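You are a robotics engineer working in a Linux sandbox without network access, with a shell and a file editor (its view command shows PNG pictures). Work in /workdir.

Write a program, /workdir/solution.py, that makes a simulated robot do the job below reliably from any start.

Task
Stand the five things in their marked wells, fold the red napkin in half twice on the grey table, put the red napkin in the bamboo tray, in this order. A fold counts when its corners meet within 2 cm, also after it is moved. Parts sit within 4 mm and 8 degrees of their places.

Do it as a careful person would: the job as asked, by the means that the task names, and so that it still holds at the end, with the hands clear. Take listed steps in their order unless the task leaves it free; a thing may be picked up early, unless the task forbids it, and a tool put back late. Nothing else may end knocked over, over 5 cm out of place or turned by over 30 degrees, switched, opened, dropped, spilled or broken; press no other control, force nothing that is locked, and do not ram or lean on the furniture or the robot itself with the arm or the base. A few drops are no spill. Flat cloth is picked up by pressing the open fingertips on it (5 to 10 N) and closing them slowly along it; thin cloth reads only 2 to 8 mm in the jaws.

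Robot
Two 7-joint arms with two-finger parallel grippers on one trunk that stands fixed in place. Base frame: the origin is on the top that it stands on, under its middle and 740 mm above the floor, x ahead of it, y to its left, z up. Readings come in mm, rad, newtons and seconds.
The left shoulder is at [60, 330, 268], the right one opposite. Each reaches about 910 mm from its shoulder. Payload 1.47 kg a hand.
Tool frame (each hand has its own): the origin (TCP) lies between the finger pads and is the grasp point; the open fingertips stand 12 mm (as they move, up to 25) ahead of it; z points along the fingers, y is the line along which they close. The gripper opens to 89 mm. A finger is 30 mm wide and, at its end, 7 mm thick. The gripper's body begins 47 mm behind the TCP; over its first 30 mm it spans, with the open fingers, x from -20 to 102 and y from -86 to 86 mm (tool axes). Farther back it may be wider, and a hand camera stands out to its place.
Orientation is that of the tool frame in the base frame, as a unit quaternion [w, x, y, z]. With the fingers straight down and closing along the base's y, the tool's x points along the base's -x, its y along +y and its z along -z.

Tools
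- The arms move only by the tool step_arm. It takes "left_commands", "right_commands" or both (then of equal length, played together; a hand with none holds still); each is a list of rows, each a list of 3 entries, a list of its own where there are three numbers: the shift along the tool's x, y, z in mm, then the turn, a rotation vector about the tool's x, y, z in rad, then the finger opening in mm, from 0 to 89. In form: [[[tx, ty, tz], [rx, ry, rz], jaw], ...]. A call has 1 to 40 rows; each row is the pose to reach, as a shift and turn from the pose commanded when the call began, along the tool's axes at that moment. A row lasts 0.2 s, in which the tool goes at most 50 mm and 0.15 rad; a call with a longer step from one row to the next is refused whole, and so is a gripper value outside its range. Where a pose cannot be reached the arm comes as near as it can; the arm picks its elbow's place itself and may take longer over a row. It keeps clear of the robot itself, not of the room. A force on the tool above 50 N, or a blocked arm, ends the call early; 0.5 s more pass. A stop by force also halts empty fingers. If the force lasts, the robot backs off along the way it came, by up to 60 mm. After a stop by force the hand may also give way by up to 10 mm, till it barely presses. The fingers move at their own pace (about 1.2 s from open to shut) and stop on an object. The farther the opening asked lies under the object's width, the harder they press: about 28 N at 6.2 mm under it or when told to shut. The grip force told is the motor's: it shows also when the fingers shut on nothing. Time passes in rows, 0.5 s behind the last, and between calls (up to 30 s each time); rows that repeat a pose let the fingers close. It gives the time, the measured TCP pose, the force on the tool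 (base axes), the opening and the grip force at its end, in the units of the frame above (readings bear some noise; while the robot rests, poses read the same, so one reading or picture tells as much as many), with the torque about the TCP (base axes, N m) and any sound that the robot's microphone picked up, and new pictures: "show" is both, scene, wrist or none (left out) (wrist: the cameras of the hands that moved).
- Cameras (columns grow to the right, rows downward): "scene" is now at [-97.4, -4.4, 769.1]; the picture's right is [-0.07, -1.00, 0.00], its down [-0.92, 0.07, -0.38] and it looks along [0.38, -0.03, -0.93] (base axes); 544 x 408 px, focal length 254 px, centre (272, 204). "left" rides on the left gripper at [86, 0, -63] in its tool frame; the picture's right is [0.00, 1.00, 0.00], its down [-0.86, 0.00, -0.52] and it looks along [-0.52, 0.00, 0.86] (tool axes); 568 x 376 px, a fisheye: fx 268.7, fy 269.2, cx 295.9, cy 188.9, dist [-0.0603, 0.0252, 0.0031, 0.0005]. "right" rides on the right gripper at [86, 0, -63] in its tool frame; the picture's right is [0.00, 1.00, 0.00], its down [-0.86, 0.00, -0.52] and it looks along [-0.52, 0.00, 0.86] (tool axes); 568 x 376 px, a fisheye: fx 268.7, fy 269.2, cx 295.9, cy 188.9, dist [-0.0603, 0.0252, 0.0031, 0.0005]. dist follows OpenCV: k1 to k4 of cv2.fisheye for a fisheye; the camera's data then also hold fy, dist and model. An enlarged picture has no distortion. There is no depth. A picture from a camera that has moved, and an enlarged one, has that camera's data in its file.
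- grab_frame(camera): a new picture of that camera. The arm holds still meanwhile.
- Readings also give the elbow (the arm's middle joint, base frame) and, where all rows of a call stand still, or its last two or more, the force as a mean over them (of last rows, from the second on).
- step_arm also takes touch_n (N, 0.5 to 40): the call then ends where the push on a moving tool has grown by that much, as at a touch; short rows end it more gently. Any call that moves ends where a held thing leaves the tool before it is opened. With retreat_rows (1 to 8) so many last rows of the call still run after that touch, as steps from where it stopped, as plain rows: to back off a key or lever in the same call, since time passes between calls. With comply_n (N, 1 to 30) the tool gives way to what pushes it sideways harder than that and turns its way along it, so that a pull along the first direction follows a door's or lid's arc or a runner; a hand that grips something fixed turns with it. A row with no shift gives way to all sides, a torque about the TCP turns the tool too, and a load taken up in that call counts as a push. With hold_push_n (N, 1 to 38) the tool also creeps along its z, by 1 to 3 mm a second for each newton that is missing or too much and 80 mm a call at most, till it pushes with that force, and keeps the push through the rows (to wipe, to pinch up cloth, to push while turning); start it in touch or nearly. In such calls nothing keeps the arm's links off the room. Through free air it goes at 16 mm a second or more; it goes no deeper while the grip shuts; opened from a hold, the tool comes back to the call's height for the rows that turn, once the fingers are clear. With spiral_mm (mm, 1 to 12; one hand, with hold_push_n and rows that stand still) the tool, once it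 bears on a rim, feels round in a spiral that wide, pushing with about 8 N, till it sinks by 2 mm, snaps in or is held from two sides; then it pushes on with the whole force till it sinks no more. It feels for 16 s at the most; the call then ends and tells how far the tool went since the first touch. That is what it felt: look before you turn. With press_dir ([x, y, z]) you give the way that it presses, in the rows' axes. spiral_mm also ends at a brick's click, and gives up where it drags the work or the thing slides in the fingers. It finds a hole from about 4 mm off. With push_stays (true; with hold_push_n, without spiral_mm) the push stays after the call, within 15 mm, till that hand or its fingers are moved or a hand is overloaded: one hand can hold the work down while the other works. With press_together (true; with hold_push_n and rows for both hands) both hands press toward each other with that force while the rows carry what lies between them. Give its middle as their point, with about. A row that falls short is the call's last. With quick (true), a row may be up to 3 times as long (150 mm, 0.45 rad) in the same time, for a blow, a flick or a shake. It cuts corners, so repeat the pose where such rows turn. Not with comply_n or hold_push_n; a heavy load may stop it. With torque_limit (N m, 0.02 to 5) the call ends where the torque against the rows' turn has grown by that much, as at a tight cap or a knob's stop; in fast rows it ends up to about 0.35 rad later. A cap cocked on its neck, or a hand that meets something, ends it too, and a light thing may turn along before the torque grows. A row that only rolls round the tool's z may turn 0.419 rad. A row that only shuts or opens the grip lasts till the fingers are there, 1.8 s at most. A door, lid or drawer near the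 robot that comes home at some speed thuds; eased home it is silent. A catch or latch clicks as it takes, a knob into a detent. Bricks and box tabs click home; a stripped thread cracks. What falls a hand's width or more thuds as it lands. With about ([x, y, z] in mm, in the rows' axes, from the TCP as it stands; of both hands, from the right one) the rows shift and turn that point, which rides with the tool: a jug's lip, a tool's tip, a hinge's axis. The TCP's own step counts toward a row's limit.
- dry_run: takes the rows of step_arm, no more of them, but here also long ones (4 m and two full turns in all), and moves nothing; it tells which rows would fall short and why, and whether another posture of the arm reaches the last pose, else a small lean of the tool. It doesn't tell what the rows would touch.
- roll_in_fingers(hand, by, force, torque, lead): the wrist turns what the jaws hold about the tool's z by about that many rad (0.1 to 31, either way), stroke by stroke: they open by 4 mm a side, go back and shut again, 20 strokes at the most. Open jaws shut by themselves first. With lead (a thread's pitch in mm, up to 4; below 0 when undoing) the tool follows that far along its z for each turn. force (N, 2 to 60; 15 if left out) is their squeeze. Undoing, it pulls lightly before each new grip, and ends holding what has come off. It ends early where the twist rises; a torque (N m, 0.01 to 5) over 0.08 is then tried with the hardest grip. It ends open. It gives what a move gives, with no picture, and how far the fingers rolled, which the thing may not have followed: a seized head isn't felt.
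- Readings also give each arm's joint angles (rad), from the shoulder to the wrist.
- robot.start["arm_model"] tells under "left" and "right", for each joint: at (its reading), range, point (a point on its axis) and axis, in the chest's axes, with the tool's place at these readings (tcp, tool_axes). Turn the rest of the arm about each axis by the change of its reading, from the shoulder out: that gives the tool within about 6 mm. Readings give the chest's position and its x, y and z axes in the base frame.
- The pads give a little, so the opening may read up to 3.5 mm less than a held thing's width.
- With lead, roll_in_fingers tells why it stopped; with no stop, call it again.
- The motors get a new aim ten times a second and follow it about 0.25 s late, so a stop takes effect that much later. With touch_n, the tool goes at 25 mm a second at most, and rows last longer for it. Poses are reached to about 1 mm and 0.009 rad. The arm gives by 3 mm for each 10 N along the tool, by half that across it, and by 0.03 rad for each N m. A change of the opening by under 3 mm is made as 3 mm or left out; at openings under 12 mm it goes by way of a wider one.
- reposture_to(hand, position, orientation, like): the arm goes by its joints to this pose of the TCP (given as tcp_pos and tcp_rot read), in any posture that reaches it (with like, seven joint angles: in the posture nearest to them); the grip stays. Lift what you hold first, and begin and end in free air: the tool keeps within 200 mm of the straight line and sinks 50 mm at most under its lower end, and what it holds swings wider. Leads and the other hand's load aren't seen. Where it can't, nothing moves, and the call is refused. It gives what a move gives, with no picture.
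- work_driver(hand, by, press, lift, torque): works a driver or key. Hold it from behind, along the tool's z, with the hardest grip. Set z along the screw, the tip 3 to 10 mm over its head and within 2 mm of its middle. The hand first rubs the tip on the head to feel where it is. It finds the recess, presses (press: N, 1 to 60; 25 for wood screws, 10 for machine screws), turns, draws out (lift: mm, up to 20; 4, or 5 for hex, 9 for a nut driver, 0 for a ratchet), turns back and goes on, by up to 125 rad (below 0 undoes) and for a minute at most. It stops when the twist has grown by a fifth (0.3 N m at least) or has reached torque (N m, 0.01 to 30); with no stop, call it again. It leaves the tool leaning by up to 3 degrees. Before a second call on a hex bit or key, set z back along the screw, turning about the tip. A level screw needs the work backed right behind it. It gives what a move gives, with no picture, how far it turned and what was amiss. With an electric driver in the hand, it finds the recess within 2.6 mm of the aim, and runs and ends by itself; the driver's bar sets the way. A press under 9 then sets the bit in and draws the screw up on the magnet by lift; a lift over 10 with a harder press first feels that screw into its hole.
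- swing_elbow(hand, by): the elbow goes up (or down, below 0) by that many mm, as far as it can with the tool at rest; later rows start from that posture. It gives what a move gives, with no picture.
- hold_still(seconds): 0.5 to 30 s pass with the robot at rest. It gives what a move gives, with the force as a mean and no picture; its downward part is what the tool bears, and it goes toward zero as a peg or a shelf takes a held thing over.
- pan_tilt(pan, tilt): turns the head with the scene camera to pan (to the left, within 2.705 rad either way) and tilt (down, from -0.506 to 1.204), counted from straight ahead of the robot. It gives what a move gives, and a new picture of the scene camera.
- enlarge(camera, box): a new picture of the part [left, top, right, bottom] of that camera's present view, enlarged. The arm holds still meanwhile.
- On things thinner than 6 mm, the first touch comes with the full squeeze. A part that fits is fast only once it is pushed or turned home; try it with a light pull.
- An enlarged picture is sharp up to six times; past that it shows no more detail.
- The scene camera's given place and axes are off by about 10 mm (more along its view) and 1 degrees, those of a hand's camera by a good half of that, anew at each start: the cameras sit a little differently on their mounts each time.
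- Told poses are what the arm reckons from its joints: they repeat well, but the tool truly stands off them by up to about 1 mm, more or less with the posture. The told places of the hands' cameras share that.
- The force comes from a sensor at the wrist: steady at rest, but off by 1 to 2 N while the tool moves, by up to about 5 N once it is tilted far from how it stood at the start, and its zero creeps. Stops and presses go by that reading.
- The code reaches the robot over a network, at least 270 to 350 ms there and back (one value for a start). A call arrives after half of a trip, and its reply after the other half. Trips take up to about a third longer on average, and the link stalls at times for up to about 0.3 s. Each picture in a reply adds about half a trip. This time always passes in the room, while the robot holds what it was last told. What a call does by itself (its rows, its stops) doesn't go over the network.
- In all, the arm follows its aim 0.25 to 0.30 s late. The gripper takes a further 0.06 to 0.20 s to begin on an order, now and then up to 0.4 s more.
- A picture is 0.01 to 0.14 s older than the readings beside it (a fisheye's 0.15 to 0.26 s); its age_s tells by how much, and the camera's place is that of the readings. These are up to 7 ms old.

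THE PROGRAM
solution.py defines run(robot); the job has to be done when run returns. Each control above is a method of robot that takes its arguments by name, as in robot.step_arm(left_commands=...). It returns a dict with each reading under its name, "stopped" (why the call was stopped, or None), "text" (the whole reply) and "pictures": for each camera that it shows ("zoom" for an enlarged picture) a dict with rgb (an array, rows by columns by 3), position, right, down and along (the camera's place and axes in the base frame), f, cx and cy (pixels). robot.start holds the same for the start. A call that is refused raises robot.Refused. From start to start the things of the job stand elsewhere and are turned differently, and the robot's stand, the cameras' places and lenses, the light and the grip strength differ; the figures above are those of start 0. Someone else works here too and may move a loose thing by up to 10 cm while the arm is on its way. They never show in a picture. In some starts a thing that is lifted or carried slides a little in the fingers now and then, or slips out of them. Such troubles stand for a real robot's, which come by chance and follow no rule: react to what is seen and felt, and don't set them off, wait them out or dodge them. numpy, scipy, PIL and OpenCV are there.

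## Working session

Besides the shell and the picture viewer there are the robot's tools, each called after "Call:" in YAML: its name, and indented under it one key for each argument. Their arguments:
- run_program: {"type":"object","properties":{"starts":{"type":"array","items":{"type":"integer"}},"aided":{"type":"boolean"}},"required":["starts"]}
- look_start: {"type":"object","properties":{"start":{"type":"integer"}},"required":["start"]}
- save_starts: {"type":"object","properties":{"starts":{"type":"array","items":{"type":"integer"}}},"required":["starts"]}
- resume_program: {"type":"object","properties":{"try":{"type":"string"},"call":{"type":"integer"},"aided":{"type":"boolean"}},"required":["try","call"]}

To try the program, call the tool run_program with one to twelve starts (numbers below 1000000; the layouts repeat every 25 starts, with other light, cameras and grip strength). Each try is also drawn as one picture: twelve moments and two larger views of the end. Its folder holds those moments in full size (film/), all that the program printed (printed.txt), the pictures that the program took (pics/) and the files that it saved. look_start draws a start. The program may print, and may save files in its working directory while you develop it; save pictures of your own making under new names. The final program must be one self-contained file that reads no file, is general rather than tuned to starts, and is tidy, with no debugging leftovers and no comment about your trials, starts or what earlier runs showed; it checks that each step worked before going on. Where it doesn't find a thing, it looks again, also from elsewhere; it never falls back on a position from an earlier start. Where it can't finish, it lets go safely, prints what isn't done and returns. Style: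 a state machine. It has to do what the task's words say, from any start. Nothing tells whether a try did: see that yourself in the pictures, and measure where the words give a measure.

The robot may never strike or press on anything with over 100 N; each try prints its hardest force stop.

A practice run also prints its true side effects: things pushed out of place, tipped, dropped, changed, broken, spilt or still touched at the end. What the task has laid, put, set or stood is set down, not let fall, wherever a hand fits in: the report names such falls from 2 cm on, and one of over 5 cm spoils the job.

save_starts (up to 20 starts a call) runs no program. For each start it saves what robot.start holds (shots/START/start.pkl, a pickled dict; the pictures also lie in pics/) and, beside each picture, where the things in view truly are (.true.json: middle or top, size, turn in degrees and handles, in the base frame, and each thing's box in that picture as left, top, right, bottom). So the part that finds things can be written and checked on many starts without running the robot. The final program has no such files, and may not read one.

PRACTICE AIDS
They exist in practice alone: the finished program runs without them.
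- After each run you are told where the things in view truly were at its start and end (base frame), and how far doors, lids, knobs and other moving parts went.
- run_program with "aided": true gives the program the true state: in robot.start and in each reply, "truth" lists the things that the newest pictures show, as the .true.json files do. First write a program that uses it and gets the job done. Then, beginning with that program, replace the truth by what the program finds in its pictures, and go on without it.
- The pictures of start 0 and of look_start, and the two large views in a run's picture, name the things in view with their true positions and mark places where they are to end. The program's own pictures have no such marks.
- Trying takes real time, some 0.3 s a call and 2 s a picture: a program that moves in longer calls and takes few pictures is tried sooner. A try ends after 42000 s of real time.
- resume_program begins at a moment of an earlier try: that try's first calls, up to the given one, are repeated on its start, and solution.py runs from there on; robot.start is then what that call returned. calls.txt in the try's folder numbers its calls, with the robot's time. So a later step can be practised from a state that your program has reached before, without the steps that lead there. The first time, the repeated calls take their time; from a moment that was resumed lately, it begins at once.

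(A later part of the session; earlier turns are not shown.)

```bash
cd /workdir && ls && wc -l src/* && cat build.py && ls dev
```

```text
build.py
dev
pics
runs
shots
solution.py
src
src_v1
src_v2
src_v3
src_v4
start0
tab.py
  419 src/a_motion.py
  227 src/b_vision.py
  213 src/c_things.py
  194 src/d_cloth.py
  373 src/e_hands.py
  546 src/f_job.py
 1972 total
"""build.py [dev tail files...]: concatenates src/*.py (and dev tails) into solution.py"""
import sys,glob
text=''.join(open(f).read() for f in sorted(glob.glob('src/*.py')))
for f in sys.argv[1:]: text+='\n\n'+open(f).read()
open('solution.py','w').write(text); compile(text,'solution.py','exec'); print(len(text.split('\n')),'lines')
base.py
c1.py
e1.py
e2.py
e3.py
e4.py
e5.py
e6.py
e7.py
e8.py
fix.py
fixed.py
hands.py
k1.py
k2.py
k3.py
k4.py
kin.py
lib.py
lim.py
log.py
ly.py
m.py
mont.py
outl.pkl
p1.py
pv.py
pv2.py
pv3.py
q.py
queue.txt
show.sh
spy.py
spy2.py
src_old
src_old2
sub.py
sum.py
t1.py
t10.py
t11.py
t12.py
t13.py
t14.py
t2.py
t20.py
t21.py
t22.py
t23.py
t24.py
t25.py
t26.py
t27.py
t28.py
t29.py
t3.py
t30.py
t31.py
t32.py
t33.py
t34.py
t35.py
t36.py
t4.py
t5.py
t6.py
t7.py
t8.py
t9.py
trace.py
v1.py
vw.py
whole.py
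x.py
y.py
z.py
zj.py
zv.py
```

```bash
cd /workdir && cat src/a_motion.py
```

```text
from collections import Counter
from dataclasses import dataclass, replace
from functools import lru_cache
from itertools import combinations, islice, permutations, product

import cv2
import numpy as np
from scipy.optimize import least_squares
from scipy.spatial.transform import Rotation

PI = np.pi
HANDS = ("left", "right")
UP = np.array([0.0, 0.0, 1.0])

# Lengths are in mm and angles in rad, in the base frame. A hand's pose is the array
# [x, y, z, heading, pitch, roll]: heading is the way its camera side faces. A positive pitch
# swings the fingers from straight down toward that way, a positive roll to the left of it.

WALL_X = -115.0         # no part of an arm's axis goes farther back than this
FOOT_ROOM = 74.0        # the hand stays this far from the axis of an arm's foot
FINGERTIP = 23.5        # nearly shut fingertips stand this far ahead of the TCP
GIVE = 0.3              # of an arm along its tool, for each newton
HOVER = 170.0           # at this height a hand is clear of all that stands on the table
LEFT_PARK = np.array([0, -0.1, -0.8, 2.0, 0, 1.3, -2.0])    # joint angles, clear of the tray


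class Trouble(Exception):
    """A step did not work out."""


# ---------------------------------------------------------------- geometry

def unit(angle):
    return np.array([np.cos(angle), np.sin(angle)])


def angle_of(vector):
    return float(np.arctan2(vector[1], vector[0]))


def wrap(angle):
    return (angle + PI) % (2 * PI) - PI


def length(vector):
    return np.linalg.norm(vector, axis=-1)


def turned(points, angle):
    """Plane points turned about the origin."""
    c, s = np.cos(angle), np.sin(angle)
    return np.asarray(points) @ np.array([[c, s], [-s, c]])


def at_height(points, z):
    points = np.asarray(points, float)
    return np.concatenate([points, np.zeros(points.shape[:-1] + (1,)) + z], axis=-1)


def ring(count):
    return unit(np.arange(count) * 2 * PI / count).T


def matrix_of(rotvec):
    return cv2.Rodrigues(np.asarray(rotvec, float))[0]


def rotvec_of(matrix):
    return Rotation.from_matrix(matrix).as_rotvec()


def pose_of(xy, z, heading, pitch=0.0, roll=0.0):
    return np.array([xy[0], xy[1], z, heading, pitch, roll], float)


def axes_of(pose):
    """The tool's axes as the columns of a matrix."""
    (c, s), (cp, sp), (cr, sr) = unit(pose[3:]).T
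    pitched = np.array([[cp * c, s, sp * c], [cp * s, -c, sp * s], [sp, 0.0, -cp]])
    return pitched @ [[1, 0, 0], [0, cr, -sr], [0, sr, cr]]


def raised(pose, by):
    return pose + [0, 0, by, 0, 0, 0]


def hovering(pose):
    return raised(pose, max(0.0, HOVER - pose[2]))


def shifted(pose, by):
    return pose + [by[0], by[1], 0, 0, 0, 0]


def steps_between(start, goal, stride, turn=0.14):
    """Poses from after start up to goal, at most stride and turn apart."""
    change = goal - start
    count = int(np.ceil(max(length(change[:3]) / stride, length(change[3:]) / turn, 1)))
    return [start + change * (i + 1) / count for i in range(count)]


def finger_length(opening):
    """How far the fingertips stand ahead of the TCP."""
    return FINGERTIP - 11.5 * (opening / 89) ** 2.6


@lru_cache
def hand_points(opening):
    """Points all over the fingers, knuckles, camera and the body's near end, in the tool frame."""
    half = opening / 2
    parts = [((-15, 15), (half, half + 8), (6, FINGERTIP)),
             ((-15, 15), (half, half + 13), (-20, 5)),
             ((-15, 15), (half, half + 20), (-33, -20)),
             ((-15, 15), (half, half + 32), (-47, -34)),
             ((-20, 20), (0, max(half + 42, 60)), (-77, -47)),
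             ((30, 102), (0, 22), (-85, -45)),
             ((-42, 42), (0, 55), (-140, -80))]
    points = []
    for part in parts:
        lines = [np.linspace(a, b, int(np.ceil((b - a) / 11)) + 1) for a, b in part]
        points.append(np.stack(np.meshgrid(*lines), -1).reshape(-1, 3))
    points = np.vstack(points)
    return np.vstack([points, points * [1, -1, 1]])


def paced(starts, goals, stride):
    """Straight tracks of equal length that bring each hand through its goals, all in step."""
    tracks = {hand: [starts[hand]] for hand in goals}
    for stage in zip(*goals.values()):
        count = max(len(steps_between(track[-1], goal, stride)) for track, goal in zip(tracks.values(), stage))
        for track, goal in zip(tracks.values(), stage):
            track += list(np.linspace(track[-1], goal, count + 1)[1:])
    return {hand: track[1:] for hand, track in tracks.items()}


# ---------------------------------------------------------------- arms

HAND_BALLS = np.array([[0, 0, 0, 25], [0, 28, -55, 32], [0, -28, -55, 32], [70, 0, -65, 36],
                       [0, 0, -110, 48], [0, 0, -180, 48], [0, 0, -240, 32]])   # middle and radius, in the tool frame
MAST_BALLS = np.array([[-15, 0, z, 50] for z in (30, 100, 170)])    # the same for the head's mast


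def room_between(one, other):
    """The least room between two sets of balls."""
    return (length(one[:, None, :3] - other[:, :3]) - one[:, 3:] - other[:, 3]).min()


class Arm:
    """Kinematics of one arm, to foresee where its joints and its elbow will go."""

    def __init__(self, model, chest):
        self.zero = np.array(model["at"])
        self.low, self.high = np.array(model["range"]).T
        self.points = np.array(model["point"]) + chest
        self.axes = np.array(model["axis"]) / length(model["axis"])[:, None]
        self.tcp = np.array(model["tcp"]) + chest
        self.tool = np.array(model["tool_axes"]).T
        self.foot = self.points[0, :2]

    def forward(self, joints):
        """The TCP, the tool's axes, and a point and the direction of each joint's axis."""
        turn, shift = np.eye(3), np.zeros(3)
        points, axes = np.empty((7, 3)), np.empty((7, 3))
        for i in range(7):
            points[i], axes[i] = turn @ self.points[i] + shift, turn @ self.axes[i]
            step = matrix_of(axes[i] * (joints[i] - self.zero[i]))
            turn, shift = step @ turn, step @ (shift - points[i]) + points[i]
        return turn @ self.tcp + shift, turn @ self.tool, points, axes

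    def solve(self, pose, joints, free=np.ones(7), rounds=10):
        """Joint angles for the pose by least change of the free joints, or None."""
        want, usable = axes_of(pose), free
        for _ in range(rounds):
            tcp, tool, points, axes = self.forward(joints)
            error = np.r_[(pose[:3] - tcp) / 300, cv2.Rodrigues(want @ tool.T)[0].ravel()]
            if np.abs(error).max() < 2e-3:
                return joints
            jacobian = np.vstack([np.cross(axes, tcp - points).T / 300, axes.T]) * usable
            change = jacobian.T @ np.linalg.solve(jacobian @ jacobian.T + 1e-4 * np.eye(6), error)
            wanted = joints + change / max(1.0, 2 * np.abs(change).max())
            joints = np.clip(wanted, self.low + 0.05, self.high - 0.05)
            usable = usable * (joints == wanted)
        return None

    def is_sound(self, joints):
        """Whether there is such a posture and its elbow is off the wall."""
        return joints is not None and self.forward(joints)[2][2:5, 0].min() > WALL_X

    def posture(self, pose):
        """Joint angles for the pose with the elbow as straight up as it can be, or None."""
        wrist = pose[:3] - 247 * axes_of(pose)[:, 2]
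        bearing, side = angle_of(wrist[:2] - self.foot), np.sign(self.axes[0, 2])
        seed = np.array([side * bearing, 0, 0, 2.0, 0, 1.1, side * wrap(bearing - pose[3])])
        joints = self.solve(pose, seed, np.array([1, 1, 0, 1, 1, 1, 1]), 30)
        joints = self.solve(pose, seed, rounds=30) if joints is None else joints
        return joints if self.is_sound(joints) else None

    def follow(self, joints, poses):
        """Joint angles after the poses are followed in turn; None if that is unsound."""
        for pose in poses:
            joints = self.solve(pose, joints)
            if not self.is_sound(joints):
                return None
        return joints

    def meets_wall(self, joints, poses):
        """Whether following the poses would swing the elbow back toward the wall."""
        limit = min(WALL_X - 20, self.forward(joints)[2][2:5, 0].min() - 5)
        for pose in poses:
            joints = self.solve(pose, joints)
            if joints is None or self.forward(joints)[2][2:5, 0].min() < limit:
                return joints is not None
        return False

    def foot_room(self, pose, opening):
        """How near the hand comes to the axis of its own arm's foot."""
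        return length((hand_points(opening) @ axes_of(pose).T + pose[:3])[:, :2] - self.foot).min()

    def balls(self, joints):
        """Balls that fill the arm and its hand, as rows of middle and radius."""
        tcp, tool, points, _ = self.forward(joints)
        links = [np.linspace(points[a], points[b], 6) for a, b in ((1, 3), (3, 5))]
        column = np.linspace(at_height(self.foot, 0), points[1], 5)
        return np.vstack([np.c_[np.vstack([column, *links]), np.full(17, 48)],
                          np.c_[HAND_BALLS[:, :3] @ tool.T + tcp, HAND_BALLS[:, 3]]])

    def elbow_lean(self, joints):
        """How far the elbow stands beside the upright plane through shoulder and wrist."""
        points = self.forward(joints)[2][:, :2] - self.foot
        return abs(turned(points[3], -angle_of(points[4]))[1])


class Rig:
    """The robot's controls in terms of poses in the base frame."""

    def __init__(self, robot):
        self.robot = robot
        self.reading = robot.start
        chest = np.array(robot.start["chest position"])
        self.arms = {hand: Arm(robot.start["arm_model"][hand], chest) for hand in HANDS}
        self.jaw = {hand: min(89.0, self.gap(hand)) for hand in HANDS}
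        self.aim = {hand: self.measured(hand) for hand in HANDS}
        self.fix = {camera: np.zeros(6) for camera in HANDS + ("scene",)}

    def gap(self, hand):
        return float(self.reading[hand + "_finger_gap"])

    def force(self, hand):
        return np.array(self.reading[hand + "_force"], float)

    def joints(self, hand):
        return np.array(self.reading[hand + "_joint angles"], float)

    def measured(self, hand):
        w, x, y, z = self.reading[hand + "_tcp_rot"]
        return (np.array(self.reading[hand + "_tcp_pos"], float),
                Rotation.from_quat([x, y, z, w]).as_matrix())

    def pose(self, hand):
        """The pose last commanded."""
        place, axes = self.aim[hand]
        return np.r_[place, angle_of(axes[:, 0]), np.arcsin(axes[2, 0]), np.arctan2(-axes[2, 1], -axes[2, 2])]

    def rows(self, hand, poses, jaws):
        place, axes = self.aim[hand]
        return [[(axes.T @ (pose[:3] - place)).tolist(),
                 rotvec_of(axes.T @ axes_of(pose)).tolist(), float(jaw)]
                for pose, jaw in zip(poses, jaws)]

    def play(self, tracks, jaws=None, **options):
        """Plays a list of poses for each hand, together. Returns why it stopped, or None.

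        jaws gives a hand one opening, or one for each pose.
        """
        if any(self.arms[hand].meets_wall(self.joints(hand), poses) for hand, poses in tracks.items()):
            return "an elbow would meet the wall"
        count = max(len(poses) for poses in tracks.values())
        jaws = {hand: np.zeros(count) + (jaws or {}).get(hand, self.jaw[hand]) for hand in tracks}
        first = 0
        while first < count:
            last = min(count, first + 40)
            while max(abs(poses[last - 1][3] - poses[first][3]) for poses in tracks.values()) > 2.7:
                last -= 1
            commands = {hand + "_commands": self.rows(hand, poses[first:last], jaws[hand][first:last])
                        for hand, poses in tracks.items()}
            self.reading = self.robot.step_arm(**commands, **options)
            stopped = self.reading["stopped"]
            for hand, poses in tracks.items():
                self.jaw[hand] = float(jaws[hand][last - 1])
                self.aim[hand] = poses[last - 1][:3].copy(), axes_of(poses[last - 1])
                if "hold_push_n" in options and not stopped:
                    self.aim[hand][0][2] = self.measured(hand)[0][2] - GIVE * self.force(hand)[2]
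                elif stopped or self.lag(hand) > 6:
                    self.aim[hand] = self.measured(hand)
            if stopped:
                return stopped
            first = last
        return None

    def lag(self, hand):
        return float(length(self.measured(hand)[0] - self.aim[hand][0]))

    def lines(self, goals, stride=45.0):
        """Tracks in straight lines through each hand's goals, turning the short way to the first."""
        starts = {hand: self.pose(hand) for hand in goals}
        for hand, start in starts.items():
            start[3] = goals[hand][0][3] + wrap(start[3] - goals[hand][0][3])
        return paced(starts, goals, stride)

    def move(self, goals, stride=45.0, jaw=None):
        """Moves the hands in straight lines through their goals, and checks that they arrive."""
        stopped = self.play(self.lines(goals, stride), None if jaw is None else dict.fromkeys(goals, jaw))
        if stopped or any(length(self.measured(hand)[0] - poses[-1][:3]) > 6 for hand, poses in goals.items()):
            raise Trouble(stopped or "a hand fell short of its goal")

    def feel(self, goals, stride, force):
        """Moves the hands slowly toward their goals. Returns whether they met something."""
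        return bool(self.play(self.lines(goals, stride), touch_n=force))

    def set_jaws(self, hands, opening):
        self.play({hand: [self.pose(hand)] for hand in hands}, dict.fromkeys(hands, opening))

    def reaches(self, goals):
        """Whether the robot itself finds each hand's goals in reach, taken in turn."""
        commands = {hand + "_commands": self.rows(hand, poses, [self.jaw[hand]] * len(poses))
                    for hand, poses in goals.items()}
        return "short" not in self.robot.dry_run(**commands)["text"]

    def can_follow(self, hand, goals):
        """Whether an arm can take its hand through the goals from its present posture, and stay sound."""
        poses = self.lines({hand: goals})[hand]
        return self.arms[hand].follow(self.joints(hand), poses) is not None and self.reaches({hand: goals})

    def room_along(self, goals, obstacles):
        """The least room between the arms while the hands go through their goals.

        It is below zero where an arm cannot follow, or meets the robot or a ball given as an obstacle.
        """
        tracks = paced({hand: poses[0] for hand, poses in goals.items()}, goals, 70)
        joints = {hand: self.arms[hand].posture(poses[0]) for hand, poses in goals.items()}
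        room = np.inf
        for stage in zip(*tracks.values()):
            for hand, pose in zip(tracks, stage):
                if joints[hand] is not None:
                    joints[hand] = self.arms[hand].follow(joints[hand], [pose])
                if joints[hand] is None or self.arms[hand].foot_room(pose, 44) < FOOT_ROOM:
                    return -np.inf
            arms = [self.arms[hand].balls(joints[hand]) for hand in joints]
            room = min([room] + [room_between(*pair) for pair in combinations(arms, 2)])
            if room < 0 or room_between(np.vstack(arms), np.vstack([obstacles, MAST_BALLS])) < 0:
                return -np.inf
        return room

    def repose(self, hand, joints):
        """Brings an arm into a posture by its joints, through free air."""
        place, axes = self.arms[hand].forward(joints)[:2]
        x, y, z, w = Rotation.from_matrix(axes).as_quat()
        try:
            self.reading = self.robot.reposture_to(hand=hand, position=place.tolist(),
                                                   orientation=[w, x, y, z], like=joints.tolist())
        except self.robot.Refused as refusal:
            raise Trouble(f"the {hand} arm cannot change its posture: {refusal}")
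        self.aim[hand] = place, axes
        if self.reading["stopped"] or self.lag(hand) > 6:
            self.aim[hand] = self.measured(hand)
            raise Trouble(f"the {hand} arm did not arrive")

    def park_left(self):
        """Takes the left arm out of the way; where no way is found, from a little farther to the left."""
        for attempts_left in (3, 2, 1, 0) if np.abs(self.joints("left") - LEFT_PARK).max() > 0.3 else ():
            try:
                return self.repose("left", LEFT_PARK)
            except Trouble:
                if not attempts_left:
                    raise
                self.play(self.lines({"left": [self.pose("left") + (15, 90, 40, 0, 0, 0)]}))

    def route(self, hand, goal):
        """A straight way to the goal that keeps the arm sound and its elbow up, or None."""
        arm, poses = self.arms[hand], self.lines({hand: [goal]})[hand]
        joints = arm.follow(self.joints(hand), poses)
        return poses if joints is not None and arm.elbow_lean(joints) < 90 else None

    def travel(self, hand, goal, jaw=None):
        """Takes an empty hand to a pose in free air: straight if it can, else by its joints."""
        poses = self.route(hand, goal)
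        if poses is None or self.play({hand: poses}, None if jaw is None else {hand: jaw}) \
                or length(self.measured(hand)[0] - goal[:3]) > 6:
            joints = self.arms[hand].posture(goal)
            if joints is None:
                raise Trouble(f"the {hand} hand cannot reach its goal")
            self.repose(hand, joints)
            if jaw is not None and abs(jaw - self.gap(hand)) > 2:
                self.set_jaws([hand], jaw)

    def look(self, camera, around=None):
        """A new picture at rest: the whole view, or enlarged so that it just holds the points."""
        self.reading = self.robot.hold_still(seconds=0.5)
        if around is None:
            picture = self.robot.grab_frame(camera=camera)["pictures"][camera]
        else:
            whole = self.foreseen(camera)
            pixels = whole.project(np.asarray(around, float))
            size = np.array(whole.rgb.shape[1::-1])
            box = np.r_[np.clip(pixels.min(0), 0, size - 20), np.clip(pixels.max(0) + 1, 20, size)]
            picture = self.robot.enlarge(camera=camera, box=[int(v) for v in box])["pictures"]["zoom"]
        return View(picture, self.fix[camera], self.hand_of(camera))

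    def hand_of(self, camera):
        return (*self.measured(camera), self.gap(camera)) if camera in HANDS else None

    def foreseen(self, camera):
        """The camera's view from where it is now, with the picture taken at the start."""
        picture = dict(self.robot.start["pictures"][camera])
        if camera in HANDS:
            place, axes = self.measured(camera)
            picture["position"] = place + axes @ CAMERA_PLACE
            picture["right"], picture["down"], picture["along"] = CAMERA_AXES @ axes.T
        return View(picture, self.fix[camera])
```

```bash
cd /workdir && cat src/b_vision.py src/c_things.py
```

```text
# ---------------------------------------------------------------- cameras

CAMERA_PLACE = np.array([86.0, 0.0, -63.0])
CAMERA_AXES = np.array([[0, 1, 0], [-0.8555, 0, -0.5178], [-0.5178, 0, 0.8555]])
STRAIGHT_DOWN = 0.544   # the pitch at which a hand's camera looks straight down


class View:
    """A picture and its camera. fix is the camera's true shift and turn on its mount."""

    def __init__(self, picture, fix, hand=None):
        self.picture, self.hand = picture, hand
        self.rgb = np.asarray(picture["rgb"], np.float32)
        self.focal = np.array([picture["f"], picture.get("fy", picture["f"])], float)
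        self.centre = np.array([picture["cx"], picture["cy"]], float) - 0.5
        self.dist = picture["dist"] if picture.get("model") == "fisheye" else None
        self.mount(fix)

    def mount(self, fix):
        told = np.array([self.picture[name] for name in ("right", "down", "along")], float)
        self.place = np.array(self.picture["position"], float) + fix[:3] @ told
        self.axes = matrix_of(fix[3:]).T @ told

    def project(self, points):
        local = (points - self.place) @ self.axes.T
        flat = local[..., :2] / np.maximum(local[..., 2:], 1.0)
        if self.dist is not None:
            radius = np.maximum(length(flat), 1e-9)
            slant = np.arctan(radius)
            bent = slant * np.polyval([*self.dist[::-1], 1.0], slant ** 2)
            flat = flat * (bent / radius)[..., None]
        return flat * self.focal + self.centre

    def sample(self, image, points, outside=0):
        """The image's values where a two-dimensional array of points is seen."""
        return cv2.remap(image, self.project(points).astype(np.float32), None, cv2.INTER_LINEAR,
                         borderValue=(outside,) * 4)

    def open_part(self):
        """1 where the picture shows the room, 0 where it shows the hand or lies off the lens."""
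        mask = np.ones(self.rgb.shape[:2], np.float32)
        if self.dist is not None:
            rows, columns = np.indices(mask.shape)
            mask[np.hypot(columns - self.centre[0], rows - self.centre[1]) > 1.04 * self.focal[0]] = 0
        if self.hand is not None:
            place, axes, opening = self.hand
            half, tip = opening / 2, finger_length(max(opening, 0.0)) + 2
            boxes = [((-17, 17), (side * (half - 2), side * (half + wide)), ends)
                     for side in (-1, 1) for wide, ends in ((14, (-25, tip)), (38, (-60, tip - 44)))]
            for box in boxes + [((-20, 24), (-90, 90), (-70, -45))]:
                corners = np.stack(np.meshgrid(*[np.linspace(*ends, 3) for ends in box]), -1)
                pixels = self.project(corners.reshape(-1, 3) @ axes.T + place)
                cv2.fillConvexPoly(mask, cv2.convexHull(np.clip(pixels, -9e3, 9e3).astype(np.int32)), 0)
        return mask


class Plan:
    """A square grid of places in a level plane; rows run along x and columns along y."""

    def __init__(self, low, high, cell):
        self.low, self.cell = np.array(low, float), cell
        lines = [np.arange(a, b, cell) for a, b in zip(low, high)]
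        self.places = np.stack(np.meshgrid(*lines, indexing="ij"), -1)

    def draw(self, view, image, z, outside=0):
        return view.sample(image, at_height(self.places, z), outside)

    def place_of(self, pixels):
        """Places of (column, row) pairs."""
        return self.low + np.asarray(pixels, float)[..., ::-1] * self.cell

    def pixel_of(self, places):
        return ((np.asarray(places, float) - self.low) / self.cell)[..., ::-1]


def blurred(image, sigma):
    return cv2.GaussianBlur(image, (0, 0), sigma)


def trace_circle(view, image, middle, z, radius, reach, rising=False, mask=None):
    """Follows a level circle's edge, looking reach to either side of where it is expected.

    Returns its middle, its radius and the share of its round that was seen as an edge.
    rising asks for an image that grows brighter outward.
    """
    ways, middle = ring(72), np.array(middle, float)
    mask = view.open_part() if mask is None else mask
    share = 0.0
    for span in (reach, max(reach / 2.5, 1.2), 1.2):
        offsets = np.linspace(-span, span, 41)
        points = at_height(middle + ways[:, None] * (radius + offsets)[:, None], z)
        slope = np.gradient(view.sample(image, points).reshape(72, 41, -1), offsets, axis=1)
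        slope = slope.mean(-1) if rising else length(slope)
        slope[:, [0, -1]] = 0
        best = slope.argmax(1)
        usable = (view.sample(mask, points).min(1) > 0.99) & (slope.max(1) > 1.5) & (best > 1) & (best < 39)
        if usable.sum() < 12:
            return middle, radius, 0.0
        design, edges = np.c_[ways, np.ones(72)][usable], offsets[best][usable]
        weights, change = np.ones(len(edges)), np.zeros(3)
        for scale in (span, span / 2, span / 4, 0.35, 0.35):
            change = np.linalg.solve((design.T * weights) @ design + np.diag([0.05, 0.05, 2.0]),
                                     (design.T * weights) @ edges)
            weights = 1 / (1 + ((edges - design @ change) / scale) ** 2) ** 2
        middle, radius = middle + change[:2], radius + change[2]
        share = np.sum(np.abs(edges - design @ change) < 0.6) / 72
    return middle, radius, share


# ---------------------------------------------------------------- tray

TRAY_SIZE = np.array([300.0, 258.0])
TRAY_RIM = 20.0
TRAY_FLOOR = 5.0
TRAY_OPEN = np.array([[-64.0, -123.0], [144.0, 123.0]])    # the open part, from the tray's middle
WELL_TOP = 21.5
WELLS = np.array([[-112.0, y] for y in (-100.0, -54.0, -6.0, 39.0, 90.0)])
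WELL_RADII = np.array([16.0, 16.0, 18.0, 13.0, 28.0])


def on_tray(tray, points):
    """Base-frame places of points given in the frame of a tray at (x, y, turn)."""
    return tray[:2] + turned(points, tray[2])


def beyond_tray(tray, places):
    """How far places lie outside the tray; below zero they lie within it."""
    return (np.abs(turned(places - tray[:2], -tray[2])) - TRAY_SIZE / 2).max(-1)


def corners_of(low, high):
    return np.array([low, [high[0], low[1]], high, [low[0], high[1]]], float)


def find_tray(view):
    """The tray's rough (x, y, turn): a yellow rectangle of its size with no yellow round it."""
    plan = Plan((-20, -400), (680, 660), 5.0)
    red, green, blue = np.moveaxis(plan.draw(view, blurred(view.rgb, 1.0), TRAY_RIM) + 8, -1, 0)
    tint = np.log(np.sqrt(red * green) / blue)
    table = np.abs(plan.places - (250, 0)).max(-1) < 220
    grey = np.median(tint[table & (red / green < 1.25 * np.percentile((red / green)[table], 10))])
    yellow = ((tint - grey > 0.22) & (green > 0.62 * red) & (green > 45)).astype(np.float32)
    offsets = Plan((-225, -225), (226, 226), 5.0).places
    best = (0.0, None)
    for turn in np.radians(np.arange(-24, 25, 3)):
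        beyond = beyond_tray(np.array([0, 0, turn]), offsets)
        inner, outer = beyond < 0, (beyond > 0) & (beyond < 30)
        pattern = (inner / inner.sum() - 0.8 * outer / outer.sum()).astype(np.float32)
        score = cv2.filter2D(yellow, -1, pattern, borderType=cv2.BORDER_CONSTANT)
        if score.max() > best[0]:
            best = score.max(), np.r_[plan.places.reshape(-1, 2)[score.argmax()], turn]
    return best[1] if best[0] > 0.5 else None


def find_wells(view, tray, wanted, reach):
    """Middles of the wanted wells, by number, that are seen within reach of where they were."""
    light = blurred(view.rgb[..., :2].mean(-1), 0.8)
    mask = view.open_part()
    middles = on_tray(tray, WELLS)
    margin = reach + 45
    plan = Plan(middles.min(0) - margin, middles.max(0) + margin, 1.0)
    flat = blurred(np.log(plan.draw(view, light, WELL_TOP) + 10), 1.5)
    clear = cv2.erode(plan.draw(view, mask, WELL_TOP), np.ones((9, 9)))
    slopes = np.array(np.gradient(flat)) * clear
    slopes *= 0.03 / np.maximum(np.hypot(*slopes), 0.03)
    offsets = Plan((-32, -32), (33, 33), 1.0).places
    rims = {}
    for i in wanted:
        band = np.exp(-0.5 * (length(offsets) - WELL_RADII[i]) ** 2)
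        outward = offsets / np.maximum(length(offsets), 1)[..., None] * (band / band.sum())[..., None]
        rims[i] = sum(cv2.filter2D(slopes[k].astype(np.float32), -1, outward[..., k]) for k in (0, 1))
    shifts = Plan((-reach, -reach), (reach + 1, reach + 1), 1.0).places
    broad = {i: cv2.dilate(rim, np.ones((7, 7))) + rim for i, rim in rims.items()}
    best = (-np.inf, middles)
    for turn in np.radians(np.arange(-6, 7, 2)):
        row = middles[2] + turned(middles - middles[2], turn)
        score = sum(cv2.remap(broad[i], plan.pixel_of(row[i] + shifts).astype(np.float32), None, 1)
                    for i in wanted) - 0.01 * abs(turn)
        if score.max() > best[0]:
            best = score.max(), row + shifts.reshape(-1, 2)[score.argmax()]
    found = {}
    for i in wanted:
        near = np.where(length(plan.places - best[1][i]) < 7, rims[i], -1)
        guess = plan.places.reshape(-1, 2)[near.argmax()]
        middle, radius, share = trace_circle(view, light, guess, WELL_TOP, WELL_RADII[i], 3.0, True, mask)
        if share > 0.5 and abs(radius / WELL_RADII[i] - 1) < 0.12:
            found[i] = middle
    return found


def word_slimness(view, tray, well):
    """Length over height of the word that is printed beside a well."""
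    cells = Plan((-83, WELLS[well, 1] - 21), (-69, WELLS[well, 1] + 21), 0.4).places
    light = view.sample(view.rgb.mean(-1), at_height(on_tray(tray, cells), WELL_TOP))
    paper = cv2.morphologyEx(blurred(light, 1.0), cv2.MORPH_CLOSE, np.ones((11, 11)))
    ink = 1 - blurred(light, 1.0) / np.maximum(paper, 1)
    across, along = cells[ink > 0.45 * np.percentile(ink, 98)].T
    return np.ptp(np.percentile(along, [3, 97])) / max(np.ptp(np.percentile(across, [8, 92])), 1.0)


def read_labels(view, tray):
    """The well for each label. Three go by their size; PEPPER is a slimmer word than SALT."""
    salt, pepper = sorted((0, 1), key=lambda well: word_slimness(view, tray, well))
    return {"SALT": salt, "PEPPER": pepper, "OIL": 2, "PICKS": 3, "WATER": 4}


def calibrate(sightings, tray, fix, known):
    """Fits the tray's place, and the camera's mount unless it is known, to the wells as seen.

    sightings lists (view, well numbers, pixels). Returns the tray, the camera's fix and
    the largest miss in mm.
    """
    def misses(values):
        found = []
        for view, numbers, pixels in sightings:
            view.mount(values[3:])
            wells = at_height(on_tray(values[:3], WELLS[numbers]), WELL_TOP)
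            found.append((view.project(wells) - pixels) * (view.place[2] - WELL_TOP) / view.focal)
        return np.concatenate(found).ravel()

    guess = np.r_[tray, fix]
    spread = np.r_[100, 100, 0.1, np.array([5, 5, 8, 0.01, 0.01, 0.01]) * (0.02 if known else 1)]
    fit = least_squares(lambda values: np.r_[misses(values) / 0.5, (values - guess) / spread],
                        guess, x_scale=spread)
    return fit.x[:3], fit.x[3:], np.abs(misses(fit.x)).max()


# ---------------------------------------------------------------- the five things

@dataclass(frozen=True)
class Kind:
    """A thing's shape, its look and where it is gripped."""
    name: str
    label: str      # of its well
    radius: float   # where it is gripped
    height: float
    top: float      # radius of its top
    shade: tuple    # its side against the table: log brightness, log red/green, log blue/green
    grip: float     # height of the TCP on it
    reach: float    # how far the TCP stands short of its axis

    @property
    def opening(self):
        return 2 * self.radius + 20


KINDS = (Kind("toothpick case", "PICKS", 12, 72, 12.3, (-0.75, -0.18, 0.16), 66, 13),
         Kind("water cup", "WATER", 28.5, 72, 29.2, (-0.5, 0.0, 0.0), 74, 11),
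         Kind("oil cruet", "OIL", 17, 76, 12.4, (-0.75, -0.13, -0.38), 54, 13),
         Kind("pepper shaker", "PEPPER", 15, 63, 14.2, (-1.05, 0.0, 0.0), 58, 14),
         Kind("salt shaker", "SALT", 15, 63, 14.2, (-0.1, 0.04, -0.07), 58, 14))
GRIP_PITCH = 0.8
PLACING_HEADING = 2.07  # from the tray's x axis; leaves the fingers room among the wells
CARRY_HEIGHT = 95.0     # of a carried thing's foot
LEAST_SCORE = 0.15


def shades_of(view):
    """Log brightness, log red/green and log blue/green of each pixel, against the table's grey."""
    red, green, blue = np.moveaxis(np.log(blurred(view.rgb, 0.7) + 5), -1, 0)
    shades = np.stack([(red + green + blue) / 3, red - green, blue - green], -1)
    table = Plan((120, -420), (480, 80), 8.0)
    samples = table.draw(view, shades, 0)[table.draw(view, view.open_part(), 0) > 0.99]
    unred = samples[:, 1] < np.percentile(samples[:, 1], 10) + 0.25
    return shades - np.median(samples[unred], axis=0)


def edge_ways(image, seen):
    """The cosine and the sine of twice each cell's slope angle, fading where there is no edge."""
    along_x, along_y = np.gradient(blurred(image, 0.7), axis=(0, 1))
    xx, yy, xy = [(a * b).sum(-1) for a, b in ((along_x,) * 2, (along_y,) * 2, (along_x, along_y))]
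    weight = seen / (xx + yy + 0.05 ** 2)
    return (xx - yy) * weight, 2 * xy * weight


def bell(offsets, sigma):
    return np.exp(-0.5 * (offsets / sigma) ** 2)


def mean_under(image, weights):
    return cv2.filter2D(image, -1, weights / np.abs(weights).sum())


def ring_evidence(image, seen, radius):
    """For each cell of a plan, how fully edges run round it at that many cells."""
    offsets = Plan((-int(radius) - 3,) * 2, (int(radius) + 4,) * 2, 1.0).places
    band = bell(length(offsets) - radius, 0.7)
    twice = unit(2 * np.arctan2(offsets[..., 1], offsets[..., 0]))
    return sum(cv2.filter2D(edges, -1, band * part) for edges, part in zip(edge_ways(image, seen), twice)) / band.sum()


def standing_scores(views, kinds, plan, floor=0.0):
    """How well each kind's top edge and side shade fit at each place of the plan."""
    scores = {kind: np.full(plan.places.shape[:2], 0.3 * np.log(0.1)) for kind in kinds}
    counts = {kind: np.full(plan.places.shape[:2], 0.3) for kind in kinds}
    for view in views:
        shades, mask = shades_of(view), view.open_part()
        sides = [plan.draw(view, shades, floor + z) for z in (22, 30, 38)]
        for kind in kinds:
            top = floor + kind.height
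            seen = cv2.erode(plan.draw(view, mask, top), np.ones((5, 5)))
            edge = ring_evidence(plan.draw(view, shades, top), seen, kind.top / plan.cell)
            match = np.mean([1 / (1 + (((side - kind.shade) / (0.4, 0.13, 0.15)) ** 2).sum(-1))
                             for side in sides], axis=0)
            fit = blurred(edge * (0.2 + 0.8 * match), 0.6)
            scores[kind] += seen * np.log(np.maximum(fit, 0.02))
            counts[kind] += seen
    return {kind: np.exp(scores[kind] / counts[kind]) for kind in kinds}


def find_things(views, kinds, plan, free):
    """Places of those of the kinds that stand on the plan's free cells, no two in one spot."""
    choices = []
    for kind, score in standing_scores(views, kinds, plan).items():
        score *= free
        peaks = [(LEAST_SCORE, kind, None)]
        while len(peaks) < 4 and score.max() > LEAST_SCORE:
            place = plan.places.reshape(-1, 2)[score.argmax()]
            peaks.append((score.max(), kind, place))
            score[length(plan.places - place) < 22] = 0
        choices.append(peaks)

    def worth(choice):
        standing = [(kind, place) for _, kind, place in choice if place is not None]
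        apart = all(length(p - q) > a.radius + b.radius - 4 for (a, p), (b, q) in combinations(standing, 2))
        return apart * sum(score for score, _, _ in choice)

    return {kind: place for _, kind, place in max(product(*choices), key=worth) if place is not None}


def trace_top(view, kind, place, floor, reach, mask=None):
    """The middle of a thing's top, if its round edge shows within reach of the place."""
    shades, z = blurred(np.log(view.rgb + 10), 0.6), floor + kind.height
    mask = view.open_part() if mask is None else mask
    plan = Plan(place - reach - kind.top - 6, place + reach + kind.top + 6, 1.0)
    evidence = ring_evidence(2 * plan.draw(view, shades, z), plan.draw(view, mask, z), kind.top)
    guess = plan.places.reshape(-1, 2)[np.argmax(evidence * (length(plan.places - place) < reach))]
    middle, radius, share = trace_circle(view, 60 * shades, guess, z, kind.top, 3.0, mask=mask)
    return middle if share > 0.55 and abs(radius / kind.top - 1) < 0.17 else None


def grip_pose(kind, place, floor, heading):
    """The hand's pose that grips a thing whose foot is at that place and height."""
    return pose_of(place - kind.reach * unit(heading), floor + kind.grip, heading, GRIP_PITCH)


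def clearance(pose, opening, others):
    """The least room between the hand and the other things, given as (kind, place, floor)."""
    points = hand_points(opening) @ axes_of(pose).T + pose[:3]
    room = [np.hypot(np.maximum(length(points[:, :2] - place) - kind.radius, 0),
                     np.maximum(points[:, 2] - floor - kind.height, 0)).min()
            for kind, place, floor in others]
    return min(room, default=np.inf)


def approach_pose(grip):
    """From here the hand's camera sees the thing that it is about to grip."""
    return raised(shifted(grip, -25 * unit(grip[3])), 68)


def carry_poses(kind, grip, well, heading):
    """From the grip up, round the robot's trunk, to where the well shows beyond the thing."""
    behind = well - (2.3 * kind.top + 30) * unit(heading)
    return [raised(grip, CARRY_HEIGHT), grip_pose(kind, (max(grip[0], 310), -50), CARRY_HEIGHT, heading),
            grip_pose(kind, behind, CARRY_HEIGHT, heading)]


def ways_to_grip(arm, kind, place, others, well, placing_heading):
    """Grips by which the thing can be taken to its well, the best first, as (hold, heading)."""
    rated = []
    for slant, shy in product(np.radians(np.arange(-176, 177, 8)), (0, 4)):
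        hold, heading = replace(kind, reach=kind.reach + shy), angle_of(place - arm.foot) + slant
        grip = grip_pose(hold, place, 0.0, heading)
        room = clearance(grip, kind.opening, others)
        if room > 3 and arm.foot_room(grip, kind.opening) > FOOT_ROOM:
            rated.append((min(room, 20) - 3 * abs(slant - 1.6) - 3 * shy, hold, heading, grip))
    for _, hold, heading, grip in sorted(rated, key=lambda way: -way[0]):
        stops = [approach_pose(grip), grip, *carry_poses(hold, grip, well, placing_heading)]
        joints = arm.posture(stops[0])
        poses = [pose for a, b in zip(stops, stops[1:]) for pose in steps_between(a, b, 60, 0.3)]
        if joints is not None and arm.follow(joints, poses) is not None:
            yield hold, heading


# ---- a thing that has fallen over

FALLEN_PITCH = -0.35    # of the grip on it; a quarter turn upward from there stands it on its far end
LEAST_LYING_SCORE = 0.14
LEAST_MARKS = 0.12      # the contrast on a thing's top


def find_fallen(views, kind, plan, free, turns, floor=0.0):
    """The score, place and turn at which the long edges, ends and shade of a lying thing fit best."""
    size = 2 * int(kind.height / 4 + 8)
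    offsets = Plan((-size,) * 2, (size + 1,) * 2, plan.cell).places
    scores, counts = np.full((len(turns), *plan.places.shape[:2]), 0.3 * np.log(0.05)), 0.3
    for view in views:
        shades = shades_of(view)
        flank, back = [plan.draw(view, shades, floor + share * kind.radius) for share in (1.0, 1.85)]
        seen = cv2.erode(plan.draw(view, view.open_part(), floor + kind.radius), np.ones((5, 5)))
        edges = np.array([edge_ways(flank, seen), edge_ways(back, seen)])
        match = 1 / (1 + (((flank - kind.shade) / (0.6, 0.13, 0.15)) ** 2).sum(-1))
        for score, turn in zip(scores, turns):
            along, across = np.moveaxis(turned(offsets, -turn), -1, 0)
            on_flank, on_back = np.tensordot(edges, unit(2 * turn), (1, 0))
            within, wide = np.abs(along) < 0.45 * kind.height, np.abs(across) < 0.7 * kind.radius
            one, other = [np.maximum(mean_under(-on_flank, within * bell(across - side * kind.radius, 2.5)), 0)
                          for side in (-1.05, 1.05)]
            ends = np.maximum(mean_under(on_back, wide * bell(np.abs(along) - kind.height / 2, 2.5)), 0)
            fit = np.sqrt(one * other) * (0.3 + 2 * ends) * (0.2 + 0.8 * mean_under(match, 1.0 * within * wide))
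            score += seen * np.log(np.maximum(fit, 0.02))
        counts += seen
    scores = np.exp(scores / counts) * free
    turn, row, column = np.unravel_index(scores.argmax(), scores.shape)
    return scores.max(), plan.places[row, column], turns[turn]


def end_marks(view, kind, place, floor, heading):
    """The contrast on the end of a lying thing that points toward heading. Its foot is plain."""
    spots = Plan((-kind.radius - 12,) * 2, (kind.radius + 12.5,) * 2, 1.0).places
    face = view.sample(np.log(view.rgb + 10), at_height(
        place + kind.height / 2 * unit(heading) + spots[..., :1] * unit(heading + PI / 2),
        floor + kind.radius + spots[..., 1:]))
    rim = np.maximum(*[ring_evidence(2 * face, 1.0, radius) for radius in (kind.top, kind.radius)])
    middle = spots.reshape(-1, 2)[np.argmax(rim * (length(spots) < 8))]
    return face.mean(-1)[length(spots - middle) < 0.65 * kind.top].std()


def fallen_grip(kind, place, floor, heading, pitch=FALLEN_PITCH):
    """The hand's pose that grips a lying thing near the end that points toward heading."""
    return pose_of(place + (kind.grip - 5 - kind.height / 2 - 15 * (pitch - FALLEN_PITCH)) * unit(heading),
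                   floor + max(30.0, kind.radius + 10), heading, pitch)


def stood_up(kind, place, heading):
    """The pose in which that grip has the thing standing at the place."""
    short = max(30.0 - kind.radius, 10.0)
    return pose_of(place - short * unit(heading), kind.grip - 5, heading, FALLEN_PITCH + PI / 2)
```

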